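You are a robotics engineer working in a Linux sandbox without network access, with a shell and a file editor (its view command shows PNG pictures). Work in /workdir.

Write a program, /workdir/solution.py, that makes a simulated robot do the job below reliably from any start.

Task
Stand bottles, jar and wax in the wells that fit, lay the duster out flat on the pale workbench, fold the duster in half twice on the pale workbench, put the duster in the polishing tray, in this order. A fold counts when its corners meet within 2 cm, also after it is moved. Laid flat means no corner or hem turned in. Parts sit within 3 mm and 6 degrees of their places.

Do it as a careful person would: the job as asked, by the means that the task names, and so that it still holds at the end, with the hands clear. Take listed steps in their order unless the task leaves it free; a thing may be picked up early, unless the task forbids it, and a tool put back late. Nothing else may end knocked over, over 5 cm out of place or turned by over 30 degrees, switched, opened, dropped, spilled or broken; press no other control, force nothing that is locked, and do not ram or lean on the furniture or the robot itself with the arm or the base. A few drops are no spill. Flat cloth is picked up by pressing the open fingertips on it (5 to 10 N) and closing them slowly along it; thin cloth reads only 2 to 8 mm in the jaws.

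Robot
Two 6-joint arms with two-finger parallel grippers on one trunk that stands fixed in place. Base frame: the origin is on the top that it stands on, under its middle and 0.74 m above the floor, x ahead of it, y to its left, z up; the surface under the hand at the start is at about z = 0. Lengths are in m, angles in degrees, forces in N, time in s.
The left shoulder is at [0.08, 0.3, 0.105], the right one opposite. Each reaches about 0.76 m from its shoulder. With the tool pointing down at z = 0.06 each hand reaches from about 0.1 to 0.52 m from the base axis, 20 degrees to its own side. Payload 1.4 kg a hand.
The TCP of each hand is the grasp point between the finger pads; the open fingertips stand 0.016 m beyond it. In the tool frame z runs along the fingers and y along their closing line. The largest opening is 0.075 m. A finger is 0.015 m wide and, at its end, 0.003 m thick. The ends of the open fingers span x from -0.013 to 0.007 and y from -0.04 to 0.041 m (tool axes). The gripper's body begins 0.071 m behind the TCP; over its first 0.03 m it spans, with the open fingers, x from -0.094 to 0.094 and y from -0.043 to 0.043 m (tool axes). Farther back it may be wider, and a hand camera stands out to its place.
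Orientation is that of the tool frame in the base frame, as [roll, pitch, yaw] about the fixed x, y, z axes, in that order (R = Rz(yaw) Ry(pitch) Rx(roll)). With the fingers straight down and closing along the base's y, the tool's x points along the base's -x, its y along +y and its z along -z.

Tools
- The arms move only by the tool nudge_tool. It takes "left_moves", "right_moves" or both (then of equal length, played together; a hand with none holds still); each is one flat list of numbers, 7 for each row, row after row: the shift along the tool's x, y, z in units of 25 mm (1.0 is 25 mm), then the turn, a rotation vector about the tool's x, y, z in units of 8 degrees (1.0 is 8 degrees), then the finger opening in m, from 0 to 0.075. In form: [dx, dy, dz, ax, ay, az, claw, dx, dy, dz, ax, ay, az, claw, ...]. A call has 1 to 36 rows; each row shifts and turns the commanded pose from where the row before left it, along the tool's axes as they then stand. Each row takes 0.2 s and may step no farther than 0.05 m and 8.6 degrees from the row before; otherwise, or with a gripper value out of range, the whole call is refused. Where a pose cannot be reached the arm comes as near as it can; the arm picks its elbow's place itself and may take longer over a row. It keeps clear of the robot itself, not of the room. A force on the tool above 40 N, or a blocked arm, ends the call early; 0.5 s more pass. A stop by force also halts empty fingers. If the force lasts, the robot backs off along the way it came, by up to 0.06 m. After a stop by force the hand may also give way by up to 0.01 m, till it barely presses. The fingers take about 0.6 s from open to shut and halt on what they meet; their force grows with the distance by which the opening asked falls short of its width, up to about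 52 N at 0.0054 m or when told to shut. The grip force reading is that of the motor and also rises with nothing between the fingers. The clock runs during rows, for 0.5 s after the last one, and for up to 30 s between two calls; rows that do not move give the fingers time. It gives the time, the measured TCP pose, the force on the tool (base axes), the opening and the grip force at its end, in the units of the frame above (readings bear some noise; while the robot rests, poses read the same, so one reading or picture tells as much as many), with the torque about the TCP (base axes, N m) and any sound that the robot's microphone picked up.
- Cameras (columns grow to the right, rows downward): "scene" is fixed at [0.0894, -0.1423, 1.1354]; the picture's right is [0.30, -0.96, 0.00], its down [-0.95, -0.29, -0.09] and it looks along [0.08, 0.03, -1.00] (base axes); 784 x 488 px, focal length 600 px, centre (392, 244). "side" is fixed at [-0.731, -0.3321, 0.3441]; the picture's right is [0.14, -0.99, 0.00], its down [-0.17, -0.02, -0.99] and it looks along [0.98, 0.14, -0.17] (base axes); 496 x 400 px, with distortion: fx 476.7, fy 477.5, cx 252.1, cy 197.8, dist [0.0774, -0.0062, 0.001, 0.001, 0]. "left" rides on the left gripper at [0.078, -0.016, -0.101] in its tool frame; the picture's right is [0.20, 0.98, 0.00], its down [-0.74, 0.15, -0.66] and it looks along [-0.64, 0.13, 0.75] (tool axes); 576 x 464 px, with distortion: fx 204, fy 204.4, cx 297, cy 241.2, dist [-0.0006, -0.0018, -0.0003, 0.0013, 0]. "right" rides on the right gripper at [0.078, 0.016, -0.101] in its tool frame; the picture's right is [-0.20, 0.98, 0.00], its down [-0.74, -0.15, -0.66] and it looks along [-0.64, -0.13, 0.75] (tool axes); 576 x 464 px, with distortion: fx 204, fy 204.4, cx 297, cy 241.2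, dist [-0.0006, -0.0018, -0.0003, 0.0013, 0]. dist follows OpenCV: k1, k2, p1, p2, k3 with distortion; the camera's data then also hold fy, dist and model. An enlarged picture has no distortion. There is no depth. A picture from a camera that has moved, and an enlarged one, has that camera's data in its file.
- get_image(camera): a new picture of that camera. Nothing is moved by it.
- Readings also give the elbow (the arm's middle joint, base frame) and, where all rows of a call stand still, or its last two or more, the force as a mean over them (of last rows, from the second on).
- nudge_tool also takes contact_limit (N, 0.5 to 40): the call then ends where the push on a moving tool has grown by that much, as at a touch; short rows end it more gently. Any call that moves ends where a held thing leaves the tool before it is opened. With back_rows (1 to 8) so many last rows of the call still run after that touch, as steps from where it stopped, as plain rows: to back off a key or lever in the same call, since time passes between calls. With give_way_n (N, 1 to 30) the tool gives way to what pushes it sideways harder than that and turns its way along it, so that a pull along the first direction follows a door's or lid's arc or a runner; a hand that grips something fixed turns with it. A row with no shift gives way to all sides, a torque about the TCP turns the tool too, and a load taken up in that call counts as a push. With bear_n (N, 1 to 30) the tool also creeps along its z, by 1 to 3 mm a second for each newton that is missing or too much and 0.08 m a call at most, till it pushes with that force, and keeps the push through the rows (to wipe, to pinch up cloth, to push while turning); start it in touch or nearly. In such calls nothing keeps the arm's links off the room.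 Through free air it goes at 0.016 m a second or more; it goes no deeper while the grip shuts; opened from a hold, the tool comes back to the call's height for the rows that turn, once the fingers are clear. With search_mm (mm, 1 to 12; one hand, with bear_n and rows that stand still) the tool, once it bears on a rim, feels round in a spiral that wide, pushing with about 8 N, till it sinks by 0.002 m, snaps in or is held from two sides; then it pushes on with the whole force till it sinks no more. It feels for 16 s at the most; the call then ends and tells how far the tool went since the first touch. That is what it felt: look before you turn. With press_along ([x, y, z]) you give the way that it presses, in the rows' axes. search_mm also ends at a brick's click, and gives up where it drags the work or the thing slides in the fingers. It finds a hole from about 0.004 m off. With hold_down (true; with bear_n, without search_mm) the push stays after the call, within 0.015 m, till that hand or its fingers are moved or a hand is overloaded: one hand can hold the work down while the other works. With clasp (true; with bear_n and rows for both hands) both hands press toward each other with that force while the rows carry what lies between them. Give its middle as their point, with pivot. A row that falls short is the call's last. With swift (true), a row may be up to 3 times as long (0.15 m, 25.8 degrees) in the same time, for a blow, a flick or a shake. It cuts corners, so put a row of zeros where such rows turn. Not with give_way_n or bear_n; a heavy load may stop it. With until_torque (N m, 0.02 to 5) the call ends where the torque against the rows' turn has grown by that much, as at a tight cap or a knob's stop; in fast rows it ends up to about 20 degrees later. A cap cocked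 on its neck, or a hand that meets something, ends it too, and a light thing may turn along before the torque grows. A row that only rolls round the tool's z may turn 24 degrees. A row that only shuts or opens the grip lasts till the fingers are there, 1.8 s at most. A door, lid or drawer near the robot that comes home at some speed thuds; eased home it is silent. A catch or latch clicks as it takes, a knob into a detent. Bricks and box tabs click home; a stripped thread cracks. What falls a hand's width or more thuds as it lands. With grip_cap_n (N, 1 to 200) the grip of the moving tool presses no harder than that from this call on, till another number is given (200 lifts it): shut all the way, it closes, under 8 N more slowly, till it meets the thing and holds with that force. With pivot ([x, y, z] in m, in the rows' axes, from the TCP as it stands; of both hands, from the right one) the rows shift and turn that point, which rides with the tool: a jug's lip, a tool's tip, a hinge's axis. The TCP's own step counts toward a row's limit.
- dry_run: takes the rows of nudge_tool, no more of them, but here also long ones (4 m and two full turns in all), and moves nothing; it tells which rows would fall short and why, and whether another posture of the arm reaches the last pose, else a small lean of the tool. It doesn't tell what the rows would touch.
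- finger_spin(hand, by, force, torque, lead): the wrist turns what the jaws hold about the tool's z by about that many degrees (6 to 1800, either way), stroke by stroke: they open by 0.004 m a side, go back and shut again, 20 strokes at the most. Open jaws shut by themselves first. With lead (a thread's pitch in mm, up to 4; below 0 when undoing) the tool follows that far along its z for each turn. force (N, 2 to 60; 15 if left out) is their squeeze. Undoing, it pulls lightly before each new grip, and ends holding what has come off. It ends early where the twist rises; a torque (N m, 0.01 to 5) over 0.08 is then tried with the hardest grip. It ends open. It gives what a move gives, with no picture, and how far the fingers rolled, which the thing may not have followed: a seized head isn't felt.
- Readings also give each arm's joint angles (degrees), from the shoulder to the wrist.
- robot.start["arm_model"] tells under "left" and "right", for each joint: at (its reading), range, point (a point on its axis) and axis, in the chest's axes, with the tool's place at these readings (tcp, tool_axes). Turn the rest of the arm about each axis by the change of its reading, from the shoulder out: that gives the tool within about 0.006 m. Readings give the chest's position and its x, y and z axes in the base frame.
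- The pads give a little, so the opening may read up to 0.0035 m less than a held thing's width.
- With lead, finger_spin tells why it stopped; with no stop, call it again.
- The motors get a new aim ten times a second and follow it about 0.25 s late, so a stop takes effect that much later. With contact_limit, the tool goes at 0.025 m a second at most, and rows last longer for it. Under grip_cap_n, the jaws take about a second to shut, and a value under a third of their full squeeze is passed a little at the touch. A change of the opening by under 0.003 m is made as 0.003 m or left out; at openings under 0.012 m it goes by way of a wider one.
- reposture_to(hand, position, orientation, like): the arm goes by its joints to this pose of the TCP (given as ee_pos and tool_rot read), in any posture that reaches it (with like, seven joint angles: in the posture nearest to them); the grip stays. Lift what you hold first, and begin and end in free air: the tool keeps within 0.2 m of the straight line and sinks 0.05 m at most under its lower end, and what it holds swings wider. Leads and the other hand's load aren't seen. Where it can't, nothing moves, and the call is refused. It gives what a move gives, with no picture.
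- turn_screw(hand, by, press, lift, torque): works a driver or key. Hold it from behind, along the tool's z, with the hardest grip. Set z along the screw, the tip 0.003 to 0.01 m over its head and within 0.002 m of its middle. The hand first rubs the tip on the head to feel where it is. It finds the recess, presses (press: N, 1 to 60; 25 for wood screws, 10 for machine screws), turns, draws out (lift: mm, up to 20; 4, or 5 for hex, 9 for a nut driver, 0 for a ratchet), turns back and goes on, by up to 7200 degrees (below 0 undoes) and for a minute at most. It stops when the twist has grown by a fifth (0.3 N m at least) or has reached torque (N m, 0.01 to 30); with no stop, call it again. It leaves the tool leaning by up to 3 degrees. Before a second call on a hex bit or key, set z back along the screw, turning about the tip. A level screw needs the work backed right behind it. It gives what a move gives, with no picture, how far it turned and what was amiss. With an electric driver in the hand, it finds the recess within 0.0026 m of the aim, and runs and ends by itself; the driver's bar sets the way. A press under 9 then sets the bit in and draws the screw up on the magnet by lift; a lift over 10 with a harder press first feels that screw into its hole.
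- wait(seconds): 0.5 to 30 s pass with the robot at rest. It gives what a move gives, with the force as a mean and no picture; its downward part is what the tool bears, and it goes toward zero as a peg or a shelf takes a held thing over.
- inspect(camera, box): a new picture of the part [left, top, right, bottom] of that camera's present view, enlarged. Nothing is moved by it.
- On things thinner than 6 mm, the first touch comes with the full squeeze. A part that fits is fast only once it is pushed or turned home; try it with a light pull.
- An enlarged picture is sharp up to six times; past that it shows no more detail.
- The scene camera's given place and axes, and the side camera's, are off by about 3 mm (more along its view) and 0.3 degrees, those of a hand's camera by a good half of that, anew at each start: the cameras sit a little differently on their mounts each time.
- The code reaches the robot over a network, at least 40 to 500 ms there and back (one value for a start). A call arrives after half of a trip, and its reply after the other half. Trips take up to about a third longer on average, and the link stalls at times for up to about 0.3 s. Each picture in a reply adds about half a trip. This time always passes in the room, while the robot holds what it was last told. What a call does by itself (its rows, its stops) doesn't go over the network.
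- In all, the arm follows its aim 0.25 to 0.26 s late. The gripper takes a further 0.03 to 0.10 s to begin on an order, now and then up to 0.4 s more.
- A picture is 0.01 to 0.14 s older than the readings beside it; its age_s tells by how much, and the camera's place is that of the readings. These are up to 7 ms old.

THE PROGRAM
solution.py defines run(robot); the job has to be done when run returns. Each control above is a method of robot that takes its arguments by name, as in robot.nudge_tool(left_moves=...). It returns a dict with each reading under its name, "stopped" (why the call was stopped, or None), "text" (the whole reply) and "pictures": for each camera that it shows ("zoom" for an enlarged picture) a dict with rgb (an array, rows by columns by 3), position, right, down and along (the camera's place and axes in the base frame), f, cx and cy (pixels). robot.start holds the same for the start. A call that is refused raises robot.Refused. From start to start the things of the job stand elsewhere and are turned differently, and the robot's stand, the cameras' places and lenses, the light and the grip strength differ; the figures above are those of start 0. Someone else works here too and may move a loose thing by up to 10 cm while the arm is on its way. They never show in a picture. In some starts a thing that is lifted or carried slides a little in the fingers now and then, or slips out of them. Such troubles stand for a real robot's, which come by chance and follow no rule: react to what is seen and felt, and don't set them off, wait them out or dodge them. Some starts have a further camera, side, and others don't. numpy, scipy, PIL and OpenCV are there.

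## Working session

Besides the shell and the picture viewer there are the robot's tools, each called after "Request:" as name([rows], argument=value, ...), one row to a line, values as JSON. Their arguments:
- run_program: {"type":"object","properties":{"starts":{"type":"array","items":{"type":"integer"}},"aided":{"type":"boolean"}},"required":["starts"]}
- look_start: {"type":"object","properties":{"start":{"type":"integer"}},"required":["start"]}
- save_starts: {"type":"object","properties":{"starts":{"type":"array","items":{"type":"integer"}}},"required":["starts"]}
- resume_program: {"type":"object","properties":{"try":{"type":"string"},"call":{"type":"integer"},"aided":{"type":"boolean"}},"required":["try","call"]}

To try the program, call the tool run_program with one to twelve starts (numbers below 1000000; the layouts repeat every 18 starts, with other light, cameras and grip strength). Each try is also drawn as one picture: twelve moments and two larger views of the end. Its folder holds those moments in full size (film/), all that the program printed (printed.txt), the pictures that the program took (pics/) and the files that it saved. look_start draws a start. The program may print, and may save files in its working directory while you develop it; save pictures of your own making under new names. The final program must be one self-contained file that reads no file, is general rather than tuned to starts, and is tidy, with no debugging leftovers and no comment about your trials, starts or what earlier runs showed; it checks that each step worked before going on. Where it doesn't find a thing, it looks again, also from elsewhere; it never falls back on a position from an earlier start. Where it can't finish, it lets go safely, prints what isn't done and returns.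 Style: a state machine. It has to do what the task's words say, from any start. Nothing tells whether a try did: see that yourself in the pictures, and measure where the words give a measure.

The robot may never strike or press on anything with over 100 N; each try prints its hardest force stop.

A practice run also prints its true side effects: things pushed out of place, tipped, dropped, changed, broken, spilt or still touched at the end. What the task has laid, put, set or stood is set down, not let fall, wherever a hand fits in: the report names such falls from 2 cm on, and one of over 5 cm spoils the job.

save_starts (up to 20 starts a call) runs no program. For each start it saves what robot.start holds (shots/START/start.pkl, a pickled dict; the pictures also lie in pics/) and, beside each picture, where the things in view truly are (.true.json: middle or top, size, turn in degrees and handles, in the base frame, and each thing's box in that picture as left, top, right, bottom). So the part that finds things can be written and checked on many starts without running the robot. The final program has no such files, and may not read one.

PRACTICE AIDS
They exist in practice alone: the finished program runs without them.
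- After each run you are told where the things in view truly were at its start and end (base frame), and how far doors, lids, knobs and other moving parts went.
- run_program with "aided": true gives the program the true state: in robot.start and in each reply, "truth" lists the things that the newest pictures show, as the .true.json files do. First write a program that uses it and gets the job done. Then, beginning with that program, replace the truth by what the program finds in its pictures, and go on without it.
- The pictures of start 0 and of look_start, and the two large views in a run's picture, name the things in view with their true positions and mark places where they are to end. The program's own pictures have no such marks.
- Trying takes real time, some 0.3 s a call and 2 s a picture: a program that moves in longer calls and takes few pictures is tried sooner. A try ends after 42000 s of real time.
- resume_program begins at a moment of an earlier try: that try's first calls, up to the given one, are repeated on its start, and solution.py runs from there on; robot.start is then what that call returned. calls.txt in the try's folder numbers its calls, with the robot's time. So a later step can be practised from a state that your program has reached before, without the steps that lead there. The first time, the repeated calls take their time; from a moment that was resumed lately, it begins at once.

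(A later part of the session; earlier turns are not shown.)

```bash
cd /workdir; cat parts/90_job.py; cat dev/w.py
```

```text
# ------------------------------------------------------------ the state machine

class Job:
    """The states of the job; each does one step, checks what it finds, and names the state that follows."""

    def __init__(self, robot):
        self.rig, self.tray = Rig(robot), Tray(make_containers())
        self.room = Room(self.rig, self.tray)
        self.hands = Hands(self.room)
        self.spreader = self.folder = self.home = None

    def look(self):
        ys = sorted(y * self.room.open_side for y in (-0.17, 0.37))
        return see_duster(self.room, (0.1, ys[0]), (min(self.room.front, 0.56), ys[1]))

    def survey(self):
        rig, room, tray = self.rig, self.room, self.tray
        scene = rig.picture("scene")
        room.survey(scene)
        if tray.find(scene) < 0.3:
            room.clear_view(patch((0.1, -0.25), (0.55, 0.25)))
            raise Setback("the tray is not to be seen")
        tray.find_containers(scene)
        find_containers(room)
        self.home = vec(tray.middle, tray.yaw)
        return "calibrate"

    def calibrate(self):
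        for arm in self.rig.arms:
            if not arm.calibrated:
                find_tray(self.room)
                calibrate(self.room, arm)
        return "stand_containers"

    def stand_containers(self):
        find_containers(self.room)
        if all(map(self.tray.seated, self.tray.containers)):
            return "park_tray"
        errand = next_errand(self.room)
        if errand:
            errand.run()
        else:
            slide_tray(self.room, vec(0.28, 0, self.tray.yaw + 20 * (dist(self.tray.middle, (0.28, 0)) < 0.02)))
        return "stand_containers"

    def park_tray(self):
        room, tray = self.room, self.tray
        if not room.open_side:
            room.open_side = 1 if search_duster(room).middle[1] > 0 else -1
            self.spreader, self.folder = Spreader(self.hands), Folder(self.hands)
        find_tray(room)
        slide_tray(room, vec(0.28, -0.295 * room.open_side, tray.yaw + wrap(90 - tray.yaw, 180)))
        return "fetch_duster"

    def fetch_duster(self):
        rim = search_duster(self.room).rim
        if abs(rim[:, 1].mean() - self.spreader.centre_y) > 0.17:
            self.spreader.toss(see_duster(self.room, rim.min(0) - 0.02, rim.max(0) + 0.02, level=0.015))
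        return "spread_duster"

    def spread_duster(self):
        outline = self.look()
        if abs(outline.rim[:, 1].mean() - self.spreader.centre_y) > 0.22:
            return "fetch_duster"
        if is_flat(outline):
            return "fold_once"
        self.spreader.step(outline)
        return "spread_duster"

    def fold_once(self):
        outline = self.look()
        if not is_flat(outline):
            return "spread_duster"
        self.folder.fold_sheet(outline)
        return "fold_again"

    def fold_again(self):
        outline = self.look()
        if not is_strip(outline):
            return "spread_duster"
        way = vec(STRIP_END, 0) - End(outline, self.room.open_side).outer
        if (abs(way) > 0.02).any():
            self.folder.push(outline.middle, -90 * self.room.open_side, way)
            return "fold_again"
        self.folder.fold_strip(outline)
        return "bring_tray"

    def bring_tray(self):
        outline = self.look()
        if not is_packet(outline):
            return "park_tray"
        sheet = Sheet(outline)
        if (abs(self.folder.misplacement(sheet)) > (0.03, 0.04)).any():
            self.folder.push(sheet.middle, 0, self.folder.misplacement(sheet))
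            return "bring_tray"
        find_tray(self.room)
        slide_tray(self.room, self.folder.loading_place(sheet)[0], 0.008)
        return "stow_duster"

    def stow_duster(self):
        outline = self.look()
        if not is_packet(outline) or self.tray.gap(outline.rim).min() == 0:
            return "return_tray"
        if dist(self.folder.loading_place(Sheet(outline))[0][:2], self.tray.middle) > 0.02:
            return "bring_tray"
        self.folder.draw_into_tray(outline)
        return "return_tray"

    def return_tray(self):
        room, tray = self.room, self.tray
        find_containers(room)
        outline = see_duster(room, tray.outline().min(0)[:2], tray.outline().max(0)[:2], level=FLOOR + 0.004)
        tray.cloth = tray.to_local(np.column_stack([outline.rim, 0 * outline.rim[:, 0]]))[:, :2]
        if not is_packet(outline) or (abs(tray.cloth) > TRAY_INNER + 0.002).any():
            return "park_tray"
        if dist(tray.middle, self.home[:2]) > 0.02 or abs(wrap(tray.yaw - self.home[2])) > 6:
            slide_tray(room, self.home, 0.015)
            return "return_tray"
        return "done" if all(map(tray.seated, tray.containers)) else "stand_containers"

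    def let_go(self):
        """Bring what the hands hold down to the bench, open them, and raise them."""
        rig, held = self.rig, self.hands.holders()
        if held and max(arm.tip()[2] for arm in held) > 0.05:
            middle = np.mean([arm.tip()[:2] for arm in held], 0)
            way = np.clip(middle, (0.2, -0.1), (0.33, 0.1)) - middle
            with contextlib.suppress(Setback):
                self.hands.carry(held, [[vec(arm.tip()[:2] + way, 0.04, *arm.attitude) for arm in held]])
            with contextlib.suppress(Setback):
                rig.rise(held, 0.04 - min(arm.tip()[2] for arm in held), contact_limit=15)
        low = [arm for arm in rig.arms if arm in held or arm.tip()[2] < 0.04]
        if low:
            with contextlib.suppress(Setback):
                self.hands.let_go(low)


# For each state: how often it may be entered, and what is not done if the job ends there.
STATES = {"survey": (3, "nothing is done"),
          "calibrate": (4, "nothing is done"),
          "stand_containers": (16, "the containers are not all in their wells"),
          "park_tray": (8, "the duster is not laid flat, folded or put away"),
          "fetch_duster": (12, "the duster is not laid flat, folded or put away"),
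          "spread_duster": (40, "the duster is not laid flat, folded or put away"),
          "fold_once": (8, "the duster is not folded or put away"),
          "fold_again": (8, "the duster is not folded twice or put away"),
          "bring_tray": (14, "the duster is not in the tray"),
          "stow_duster": (6, "the duster is not in the tray"),
          "return_tray": (10, "the tray is not back in its place")}


def run(robot):
    job, state, entered = Job(robot), "survey", dict.fromkeys(STATES, 0)
    while state != "done":
        entered[state] += 1
        if entered[state] > STATES[state][0]:
            print("Not finished:", STATES[state][1])
            return
        try:
            state = getattr(job, state)()
        except (Setback, robot.Refused) as trouble:
            print(f"{state}: {trouble}")
            job.let_go()
"""dev wrapper round the real program: logs, overlays, checkpoints"""
from h import *
import core
from core import *
import traceback
class G: rec=None; job=None; t0=time.time(); stop=None
def log(*a):
    with open('log.txt','a') as f: print(G.rec.n if G.rec else '',*a,file=f)
def mm(a): return str(np.rint(1000*np.asarray(a,float)).astype(int).tolist()).replace(' ','')
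def corners():
    d=G.rec.truth.get('duster',{}); return np.array(d.get('own_corners',np.zeros((4,3))))
def gaps():
    C=corners(); return [int(1000*dist(C[i],C[j])) for i,j in itertools.combinations(range(4),2)]
class QuietRec(Rec):
    def __getattr__(s,name):
        if name.startswith('__'): raise AttributeError(name)
        def call(**k):
            rep=getattr(s.r,name)(**k); s.n+=1; s.note(rep); s.last=rep
            if s.save and name in('get_image','inspect'):
                c=list(rep['pictures'].values())[0]; f=f"v{s.n:04d}_{k['camera']}{'z' if name=='inspect' else ''}"
                cv2.imwrite(f+'.png',c['rgb'][...,::-1])
                json.dump({**{a:(b.tolist() if hasattr(b,'tolist') else b) for a,b in c.items() if a!='rgb'},'truth':rep.get('truth'),'r':s.readings},open(f+'.json','w'))
            if name in('nudge_tool','wait'):
                odd=[l for l in rep['text'].split('\n') if l.strip() and not l.startswith(('clock','left_','right_','chest','left joints','right joints','stops so far'))]
                if odd: log('   !',' | '.join(odd)[:260])
                s.readings={a:b for a,b in rep.items() if a.startswith(('left','right'))}
            return rep
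        return call
def wrap_fn(owner,name,after=None,before=None):
    f=getattr(owner,name)
    def g(*a,**k):
        if before: before(*a,**k)
        r=f(*a,**k)
        if after: after(r,*a,**k)
        return r
    g.__name__=name; setattr(owner,name,g)
def overlay(o,*a,**k):
    d=G.rec.truth.get('duster',{}); g=o.grid; im=o.rgb[::-1,::-1,::-1].copy()
    def uv(q): i=g.index(q); return (int(g.shape[1]-1-i[1]),int(g.shape[0]-1-i[0]))
    for k,q in enumerate(d.get('own_corners',[])): cv2.circle(im,uv(q),3,(255,0,0),1); cv2.putText(im,str(k),uv(q),0,0.5,(255,0,0),1)
    for t in o.tips(): cv2.line(im,uv(t.place),uv(t.place+0.02*toward(t.inward)),(0,0,255),1)
    try: s=Sheet(o); fit=f'{mm(s.lengths)} stray {1000*s.stray:.0f} whole {int(s.whole)}'
    except Exception as e: fit=repr(e)
    G.last=(f'o{G.rec.n:04d}.png',im,uv); cv2.imwrite(G.last[0],im)
    log('see',mm(corners()),d.get('lies_open'),'top',d.get('top_z'),'share %.2f'%o.share,fit,gaps())
def note_take(H,P,*a,**k):
    C=corners(); log('take',[(p.arm.name[0],mm(p.spot),int(p.yaw),p.lean,'c%d:%d'%(np.linalg.norm(C[:,:2]-p.spot,axis=1).argmin(),1000*np.linalg.norm(C[:,:2]-p.spot,axis=1).min())) for p in P])
    if hasattr(G,'last'):
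        f,im,uv=G.last
        for p in P:
            a,b=(uv(p.spot+k*p.width/2*toward(p.yaw+90)) for k in(1,-1)); cv2.line(im,a,b,(0,150,0) if p.arm.side>0 else (150,0,150),2)
        cv2.imwrite(f,im)
def install():
    wrap_fn(core,'see_duster',overlay)
    wrap_fn(Hands,'take',lambda r,H,P,*a,**k:log('  widths',[p.arm.reading('width') for p in P]),note_take)
    wrap_fn(Spreader,'lay_outward',before=lambda s,p:log('  outward span %.3f turn %d'%(p.span,p.turn)))
    wrap_fn(Spreader,'lay_inward',before=lambda s,p,*g:log('  inward',*g,'span %.3f turn %d'%(p.span,p.turn)))
    wrap_fn(Errand,'run',before=lambda e:log('errand',e.thing.name,e.arm.name,e.lean,np.round(e.yaws),len(e.stops)))
    wrap_fn(Errand,'insert',lambda r,e:log('  insert',r,mm(e.arm.pose()[0]-e.pose(e.room.tray.well(e.thing),0)[0]),e.arm.reading('width')))
    wrap_fn(Container,'fit_top',lambda r,t,cam,l,top:log('  top',mm(r[0]-top[:2]),'%.2f'%r[1]) if cam['position'][2]<0.5 else 0)
    wrap_fn(core,'find_containers',lambda r,room:log('wells',[mm((t.foot-room.tray.well(t))[:2]) for t in room.tray.containers],mm(room.tray.middle),'%.0f'%room.tray.yaw))
    wrap_fn(core,'slide_tray',lambda r,room,g,*a:log('slid',mm(room.tray.middle),'%.0f'%room.tray.yaw,'front %.3f'%room.front))
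    def peek(tag):
        def f(r,F,*a,**k):
            rig=F.rig; at=np.mean([a.tip() for a in rig.arms if a.tip()[2]<0.25],0)
            pts=np.array([vec(at[:2]+[a*.13,b*.13],z) for a in(-1,1) for b in(-1,1) for z in(0,at[2]+0.03)])
            if 'side' in G.rec.start['pictures']: rig.close_up('side',G.rec.start['pictures']['side'],pts)
            else: rig.close_up('scene',rig.scene,pts)
            log(' ',tag,[a.reading('width') for a in rig.arms],[mm(a.tip()) for a in rig.arms],mm(corners()),gaps())
        return f
    wrap_fn(Folder,'grip_hem',peek('hem'))
    def mark(F,tag):
        if tag in('before','in','traced','shut'):
            F.far.hold(); G.rec.inspect(camera=F.far.name,box=[180,110,420,290]); log('   ',tag,[float(a.reading('width')) for a in F.rig.arms],mm(F.far.tip()),mm(corners()))
            if tag in('before','shut') and 'side' in G.rec.start['pictures']: F.rig.close_up('side',G.rec.start['pictures']['side'],np.array([vec(F.far.tip()[:2]+[a*.06,F.side*b],z) for a in(-1,1) for b in(-.03,.15) for z in(0,.06)]))
        else: peek(tag)(0,F)
    Folder.mark=mark
    wrap_fn(End,'tunnel',lambda r,e,cam:log('  tunnel',mm(r[0]),'corner',mm(r[1]),'h',mm(r[2]),'outer',mm(e.outer),mm(corners())))
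    wrap_fn(Folder,'lying_corner',lambda r,F,e,*a:log('  lying',r[2] is not None,mm(r[0]),'%.1f'%r[1],'expected',mm(e),mm(corners())))
    wrap_fn(Folder,'release',peek('released'),lambda F,*a:peek('laid')(0,F))
    wrap_fn(Hands,'push',before=lambda H,P:log('push',[(mm(p.spot),mm(p.drift[:2]),p.yaw,p.lean) for p in P]))
    wrap_fn(Spreader,'toss',before=lambda *a:log('toss'))
    for name in STATES:
        def make(name,f=getattr(Job,name)):
            def g(job):
                G.job=job; rec=job.rig.robot; job.rig.robot=None
                pickle.dump((job,name,rec.n,rec.truth),open(f'ck{rec.n:04d}.pkl','wb')); job.rig.robot=rec
                log('==',name,'t=%.0f wall %.0f cpu %.0f'%(rec.clock,time.time()-G.t0,time.process_time()))
                if name==G.stop: return 'done'
                try: return f(job)
                except Exception as e:
                    log('  XX',repr(e),'<',' < '.join(fr.name for fr in traceback.extract_tb(e.__traceback__)[::-1] if fr.name!='g')); raise
            g.__name__=name; return g
        setattr(Job,name,make(name))
def fresh(robot,stop=None,**limits):
    for k,v in limits.items(): STATES[k]=(v,STATES[k][1])
    G.rec=QuietRec(robot); G.stop=stop; install(); core.run(G.rec); log('end')
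def load_job(robot,run,n):
    job,name,n,tr=pickle.load(open(f'/workdir/runs/{run}/ck{n:04d}.pkl','rb')); G.rec=job.rig.robot=QuietRec(robot,n); G.rec.truth=tr; G.job=job
    return job,name
def go(job,state,stop=None,**limits):
    """the program's own loop from a state on"""
    G.stop=stop; entered=dict.fromkeys(STATES,0)
    while state!='done':
        entered[state]+=1
        if entered[state]>limits.get(state,STATES[state][0]): log('limit',state); break
        try: state=getattr(job,state)()
        except (Setback,G.rec.r.Refused) as t: job.let_go()
    log('end')
```

```bash
cd /workdir; cat parts/70_hands.py parts/80_spread.py
```

```text
# ---------------------------------------------------------- handling the duster

HOVER, ELBOW_EASY = 0.05, 38


class Pinch:
    """A way to pinch cloth: where the open fingertips come down, and the hand's drift in closing.

    With a step, the finger toward which the hand drifts stands that much higher than the other.
    """

    def __init__(self, arm, spot, yaw, lean, width, drift=(0, 0), step=0.0):
        self.arm, self.spot, self.yaw, self.lean, self.width, self.step = arm, spot, yaw, lean, width, step
        self.R, self.drift = attitude(yaw, lean), vec(drift, 0)
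        self.end = spot + self.drift[:2]

    def pose(self, height=0.0, closed=0.0):
        """The tool's pose with the fingertips at a height and closed by a share of the way."""
        R = rot(np.cross(unit(self.drift), UP) * np.degrees(self.step / max(self.width * (1 - closed), 0.02))) @ self.R
        return vec(self.spot, height) + closed * self.drift - R @ FINGERTIP, R

    def postures(self):
        """Joint angles and openings: hovering, set down, and shut."""
        return [(self.arm.joints_for(*self.pose(z, closed)), self.width * (1 - closed)) for z, closed in ((HOVER, 0), (0, 0), (0, 1))]

    def balls(self):
        return [self.arm.spheres(q, width) for q, width in self.postures]


def closing(width, end=0.0, pace=0.004, dwell=1):
    """Openings, row by row, for pressing, then closing slowly; the last bit is one step, as the gripper needs."""
    return [width] * 10 + list(np.arange(width, max(end, 0.013) - 0.0005, -pace).repeat(dwell)) + [end] * (1 if end else 4)


def downward(pinches):
    """The way down in the axes of the hands that make these pinches."""
    return unit(sum(pinch.R.T @ -UP for pinch in pinches)).tolist()


class Hands:
    """Pinching, carrying and laying cloth with one arm or both."""

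    def __init__(self, room):
        self.room, self.rig = room, room.rig

    def holders(self):
        return [arm for arm in self.rig.arms if arm.holding]

    def pinches(self, arm, spot, yaw, width, drift=(0, 0)):
        """The pinches on a spot that an arm can make, by their lean about the closing line, upright first."""
        for lean in sorted(range(-45, 46, 5), key=abs):
            pinch = Pinch(arm, spot, yaw, lean, width, drift)
            if all(slack(q) > 3 for q, _ in pinch.postures) and all(
                    self.room.clearance(arm, q, w, touching=True, others=False) > 0.004 for q, w in pinch.postures):
                yield pinch

    @staticmethod
    def apart(both):
        return all(ball_gap(a, b) > 0.028 for a, b in itertools.product(*(pinch.balls for pinch in both)))

    def together(self, left, right):
        """Of the pinches open to the two hands, the most upright two that keep the arms apart, or None."""
        return next(filter(self.apart, sorted(itertools.product(left, right), key=lambda both: sum(p.lean ** 2 for p in both))), None)

    def come_down(self, pinches):
        """Bring the open fingertips to just above the cloth."""
        rig, arms = self.rig, [pinch.arm for pinch in pinches]
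        for pinch in pinches:
            self.room.make_way(pinch.arm, [q for q, _ in pinch.postures])
        for pinch in pinches:
            self.room.travel(pinch.arm, pinch.postures[0][0], pinch.width)
        rig.settle(arms, [pinch.pose(HOVER) for pinch in pinches], 0.004)
        if rig.follow(arms, [[pinch.pose(0.025) for pinch in pinches]], step=0.015):
            raise Setback("the fingers met something on their way down")
        rig.settle(arms, [pinch.pose(0.025) for pinch in pinches])
        rig.follow(arms, [[pinch.pose(0.007) for pinch in pinches]], step=0.008)

    def take(self, pinches):
        """Press the open fingertips on the cloth and close them slowly."""
        self.come_down(pinches)
        self.stroke(pinches, closing(pinches[0].width), 7)
        self.clamp(pinches, 0.008)

    def clamp(self, pinches, lift):
        """Squeeze with the full force, lift a little, and check that there is cloth between the fingers."""
        rig, arms = self.rig, [pinch.arm for pinch in pinches]
        rig.hold(arms, rows=2, grip_cap_n=40)
        rig.rise(arms, lift, grip_cap_n=200)
        for arm, pinch in zip(arms, pinches):
            arm.attitude, arm.holding = (pinch.yaw, pinch.lean), arm.reading("width") > 0.001
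        if not all(arm.holding for arm in arms):
            self.undo(pinches)
            rig.rise(arms, 0.04)
            raise Setback("a pinch took no cloth")

    def press(self, pinches, shares, widths, force):
        """Bear on the bench while the hands go through shares of their drift, with these openings."""
        arms = [pinch.arm for pinch in pinches]
        heights = [(p + R @ FINGERTIP)[2] for p, R in (arm.aimed() for arm in arms)]
        paths = [[pinch.arm.joints_for(*pinch.pose(z, share)) for share in shares] for pinch, z in zip(pinches, heights)]
        return self.rig.play(arms, paths, widths, bear_n=force, press_along=downward(pinches))

    def stroke(self, pinches, widths, force):
        """Bear on the bench while the opening runs through the widths and the hands drift along."""
        widths = np.array(widths)
        for _ in range(4):
            if not self.press(pinches, 1 - widths / pinches[0].width, widths, force):
                break
            widths = widths[abs(widths - np.mean([pinch.arm.reading("width") for pinch in pinches])).argmin():]

    def undo(self, pinches):
        """Undo pinches on the bench: the opening fingers spread the gathered cloth again."""
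        width = pinches[0].width
        self.rig.follow([pinch.arm for pinch in pinches], [[pinch.pose(0.006, 1) for pinch in pinches]], step=0.008)
        self.stroke(pinches, [0.0] * 8 + list(np.arange(0.013, width, 0.004)) + [width] * 2, 5)
        for pinch in pinches:
            pinch.arm.holding = False

    def push(self, pinches):
        """Slide lying cloth under the open fingertips, as far as the pinches drift."""
        self.come_down(pinches)
        steps = np.linspace(0, 1, 3 + int(np.linalg.norm(pinches[0].drift) / 0.008))
        self.press(pinches, vec([0] * 9, steps, 1, 1), None, 5)
        self.rig.rise([pinch.arm for pinch in pinches], 0.04)

    def let_go(self, arms, width=0.03):
        self.rig.hold(arms, width, 2)
        for arm in arms:
            arm.holding = False
        self.rig.rise(arms, 0.04)

    def pose(self, arm, tip, roll, lean, liked=0):
        """The pose with the fingertips at a place whose outward pitch is nearest to the liked one."""
        for pitch in sorted(range(-30, 100, 2), key=lambda pitch: abs(pitch - liked)):
            R = rot_z(arm.bearing(tip)) @ rot_y(-pitch) @ attitude(roll, lean)
            q = arm.joints_for(tip - R @ FINGERTIP, R)
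            if slack(q) > 4 and q[2] > ELBOW_EASY and self.room.clearance(arm, q, 0.0, touching=True, others=False) > 0.004:
                return tip - R @ FINGERTIP, R
        raise Setback(f"the {arm.name} hand cannot get to {np.round(tip, 2)}")

    def course(self, arms, stations):
        """The arms' poses, a short way apart, through stations that give (x, y, z, yaw, lean) for each fingertip."""
        stops = np.array([[vec(at[:3], wrap(at[3] - arm.bearing(at)), at[4]) for arm, at in zip(arms, station)]
                          for station in stations])
        poses = []
        for last, move in zip(stops, np.diff(stops, axis=0)):
            count = int(1 + max(np.linalg.norm(move[:, :3], axis=1).max() / 0.05, abs(move[:, 3]).max() / 15))
            for k in range(1, count + 1):
                poses.append(self.poses(arms, last + move * k / count))
        return poses

    def poses(self, arms, stop):
        """Poses for (x, y, z, roll, lean) of each hand; two hands pitch as far as it takes to keep them apart."""
        for pitch in range(0, 61, 6):
            poses = [self.pose(arm, at[:3], np.clip(at[3], -105, 105), at[4], pitch) for arm, at in zip(arms, stop)]
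            if len(arms) == 1 or self.gap([arm.joints_for(*pose) for arm, pose in zip(arms, poses)]) > 0.025:
                return poses
        raise Setback("the arms would meet")

    def gap(self, joints, width=0.0):
        return ball_gap(*(arm.spheres(q, width) for arm, q in zip(self.rig.arms, joints)))

    def carry(self, arms, stations, step=0.03):
        paths = lines(arms, self.course(arms, [[vec(arm.tip(), arm.attitude) for arm in arms], *stations]), step, 6)
        if len(arms) == 1:
            self.room.make_way(arms[0], paths[0][::3])
        self.run(arms, paths)
        for arm, at in zip(arms, stations[-1]):
            arm.attitude = at[3:]

    def run(self, arms, paths, **options):
        stopped = self.rig.play(arms, paths, **options)
        for arm in arms:
            arm.holding = arm.holding and arm.reading("width") > 0.001
        if stopped or not all(arm.holding for arm in arms):
            raise Setback(stopped or "the duster slipped out of the fingers")

    def shake(self, arms, times):
        """Jerk the hanging cloth up and down so that its tangles drop out."""
        poses = [arm.aimed() for arm in arms]
        drops = (0.06, 0.0) * times + (0.0,) * 4
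        self.run(arms, [[arm.joints_for(p - drop * UP, R) for drop in drops] for arm, (p, R) in zip(arms, poses)], swift=True)


# --------------------------------------------------------- spreading the duster

PINCH, TAUT, NEAR_HEM = 0.05, 0.37, 0.145


def bar(middle, z, span, yaws, turn=0.0, leans=(0, 0)):
    """A station for both hands, a span apart on a line that is turned from the y axis."""
    return [vec(middle + side * span / 2 * toward(90 + turn), z, yaw + turn, lean)
            for side, yaw, lean in zip((1, -1), yaws, leans)]


class Pair:
    """Two pinches and the way on which they lift the cloth until it hangs across the robot's front."""

    def __init__(self, pinches, turn, centre_y):
        self.pinches, self.turn, self.centre_y = pinches, turn, centre_y
        self.yaws = [pinch.yaw - turn for pinch in pinches]
        line = pinches[0].end - pinches[1].end
        self.span = np.linalg.norm(line) - 0.004
        middle, goal, slant = pinches[1].end + line / 2, vec(0.37, centre_y), wrap(heading(line) - 90)
        self.lift = [bar(middle + (goal - middle) * t, 0.06 + 0.2 * t, self.span, [y + (turn - slant) * (1 - t) for y in self.yaws],
                         slant * (1 - t), [pinch.lean * (1 - t) for pinch in pinches]) for t in np.linspace(0, 1, 5)]

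    def at(self, x, z):
        return bar(vec(x, self.centre_y), z, self.span, self.yaws)


class Spreader:
    """Gets the duster flat by lifting it again and again by two tips of its outline and laying it out."""

    def __init__(self, hands):
        self.hands, self.room, self.rig = hands, hands.room, hands.rig
        self.random = np.random.default_rng(0)
        self.centre_y = 0.03 * self.room.open_side
        self.laid_outward = False

    def tip_pinches(self, arm, outline, tip, turn):
        """The pinches that an arm can make at a tip, each with its cost."""
        options = []
        for yaw, cost in ((-90, 0), (-45, 0.5), (0, 0.7), (45, 1.2)):
            yaw = turn + arm.side * yaw
            spot, closing = outline.spot(tip, yaw, PINCH), toward(yaw + 90)
            if spot is not None:
                drift = PINCH / 2 * np.clip(2 * closing @ toward(tip.inward), -1, 1) * closing
                options += [(cost + abs(pinch.lean) / 30 + dist(spot, tip.place) / 0.02, pinch)
                            for pinch in self.hands.pinches(arm, spot, yaw, PINCH, drift)]
        return options

    def plan_pair(self, outline, stretch):
        """The best way for the two hands to take a stretch by its ends, or None."""
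        hands, options = self.hands, []
        for tips in (stretch.ends, stretch.ends[::-1]):
            turn = wrap(heading(tips[0].place - tips[1].place) - 90)
            if abs(turn) < 110:
                choices = [self.tip_pinches(arm, outline, tip, turn) for arm, tip in zip(self.rig.arms, tips)]
                cost = abs(turn) / 45 + 2 * (outline.share > 0.8) * (stretch.outward @ toward(turn) > 0)
                options += [(a + b + cost, turn, left, right) for (a, left), (b, right) in itertools.product(*choices)]
        options = (option for option in sorted(options, key=lambda option: option[0]) if hands.apart(option[2:]))
        for _, turn, *pinches in itertools.islice(options, 4):
            pair = Pair(pinches, turn, self.centre_y)
            try:
                hands.course(self.rig.arms, [[vec(p.end, 0.01, p.yaw, p.lean) for p in pinches], *pair.lift, pair.at(0.24, 0.03)])
                return pair
            except Setback:
                continue
        return None

    def step(self, outline):
        """Lift and lay the duster once, in the way that promises most."""
        def merit(stretch):
            return stretch.merit - 2 * self.laid_outward * stretch.outward[0] + self.random.normal(0, 0.2)

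        for stretch in sorted(outline.stretches(), key=merit, reverse=True)[:10]:
            pair = self.plan_pair(outline, stretch)
            if pair:
                self.laid_outward = False
                flipped = stretch.outward @ toward(pair.turn) > 0
                self.hands.take(pair.pinches)
                self.hang(pair)
                if flipped and outline.share > 0.7 and pair.span > 0.28:
                    return self.lay_outward(pair)
                return self.lay_inward(pair, not flipped and pair.span > 0.26)
        self.laid_outward = False
        return self.toss(outline)

    def hang(self, pair):
        """Lift the cloth, draw it taut between the hands, and shake it out."""
        hands, arms = self.hands, self.rig.arms
        hands.carry(arms, [*pair.lift, pair.at(0.43, 0.42)])
        reached = pair.span
        while reached > pair.span - 0.015 and pair.span < TAUT:
            pair.span += 0.025
            hands.carry(arms, [pair.at(0.43, 0.42)])
            reached = dist(arms[0].tip(), arms[1].tip())
        pair.span = reached + 0.004
        hands.carry(arms, [pair.at(0.43, 0.42)])
        hands.shake(arms, 3)

    def lay_outward(self, pair):
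        """Lay the cloth away from the robot, which leaves its free hem flat and near."""
        end = min(self.room.front - 0.04, 0.56)
        stations = (0.29, 0.36), (0.28, 0.325), (0.42, 0.25), (end, 0.1), (end, 0.02)
        self.hands.carry(self.rig.arms, [pair.at(*station) for station in stations])
        self.hands.let_go(self.rig.arms)
        self.laid_outward = True

    def lay_inward(self, pair, gently):
        """Draw the cloth toward the robot, over the bench's edge if there is one, which opens what is folded under."""
        hands, arms, front = self.hands, self.rig.arms, self.room.front
        end = NEAR_HEM + PINCH + 0.008
        stations = [(front + 0.06, 0.35), (front + 0.07, 0.2), (front - 0.05, 0.1), (front - 0.15, 0.06)]
        if front > 0.64:
            stations = [(0.63, 0.36), (0.63, 0.325), (0.42, 0.21)]
        hands.carry(arms, [pair.at(*station) for station in (*stations, (end + 0.07, 0.045))])
        landing = gently and hands.together(*(
            hands.pinches(arm, at[:2] - drift, at[3], PINCH, drift) for arm, at, pinch in zip(arms, pair.at(end, 0), pair.pinches)
            for drift in [(rot_z(-pair.turn) @ pinch.drift)[:2]]))
        if landing:
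            self.land(landing)
        else:
            hands.carry(arms, [pair.at(end, 0.015)])
            hands.let_go(arms)

    def land(self, pinches):
        """Set held corners down so that they point the right way, unroll them, and draw the hem straight."""
        rig, arms = self.rig, self.rig.arms

        def pose(pinch, back, z, tilt):
            poses = ((vec(pinch.end + [back, 0], z) - R @ FINGERTIP, R) for R in (rot_y(t) @ pinch.R for t in range(tilt, -1, -4)))
            return next((pose for pose in poses if slack(pinch.arm.joints_for(*pose)) > 2), pinch.pose(z, 1))

        stations = (0.022, 0.035, 28), (0.012, 0.01, 28), (0, 0.007, 0)
        self.hands.run(arms, lines(arms, [[pose(pinch, *station) for pinch in pinches] for station in stations], 0.01, 5))
        self.hands.undo(pinches)
        rig.follow(arms, [[(p + [-0.015, arm.side * 0.008, 0], R) for arm in arms for p, R in [arm.aimed()]]], step=0.005,
                   bear_n=5, press_along=downward(pinches))
        rig.rise(arms, 0.04)
        overhang = NEAR_HEM + SIDE + 0.008 - self.room.front
        if overhang > 0.004:
            self.draw_in(vec(-overhang, -0.4 * overhang * self.room.open_side))

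    def draw_in(self, way):
        """Slide the flat cloth toward the robot, where the bench is too short for it."""
        both = self.hands.together(*(
            [pinch for yaw in (0, -45, -90) for pinch in self.hands.pinches(
                arm, vec(NEAR_HEM + 0.05, self.centre_y + arm.side * 0.12), arm.side * yaw, 0.04, way)] for arm in self.rig.arms))
        if both:
            self.hands.push(both)

    def toss(self, outline):
        """Lift the duster with one hand, shake it out, and lay it down between the arms."""
        hands, side = self.hands, 1 if outline.middle[1] > -0.1 * self.room.open_side else -1
        arm = self.rig.arms[side < 0]
        room_for_fingers = np.minimum(outline.depth[outline.mask], 0.03) + np.minimum(self.room.grid.read(self.room.clutter_gap, outline.cells), 0.1) / 3
        merits = room_for_fingers + self.random.uniform(0, 0.006, len(outline.cells))
        pinches = (pinch for spot in outline.cells[np.argsort(-merits)[:4000:40]] for turn in (0, 45, -45, 90, -90)
                   for pinch in hands.pinches(arm, spot, arm.bearing(spot) + turn, 0.06))
        pinch = next(pinches, None)
        if pinch is None:
            raise Setback("no place on the duster is within reach")
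        hands.take([pinch])
        roll, start = pinch.yaw - arm.bearing(pinch.spot), pinch.spot
        raised = arm.axis[:2] + max(arm.radius(start), 0.3) * toward(arm.bearing(start))

        def station(place, z):
            return [vec(place, z, arm.bearing(place) + roll, 0)]

        swing = [arm.axis[:2] + 0.42 * toward(angle) for angle in np.linspace(arm.bearing(start), -50 * side, 5)]
        hands.carry([arm], [[vec(start, 0.12, pinch.yaw, pinch.lean)], station(raised, 0.33), *(station(place, 0.55) for place in swing)])
        hands.shake([arm], 3)
        hands.carry([arm], [station(vec(0.33, self.centre_y + y * side), z) for y, z in ((-0.12, 0.5), (-0.11, 0.3), (0.14, 0.03))])
        hands.let_go([arm])
```

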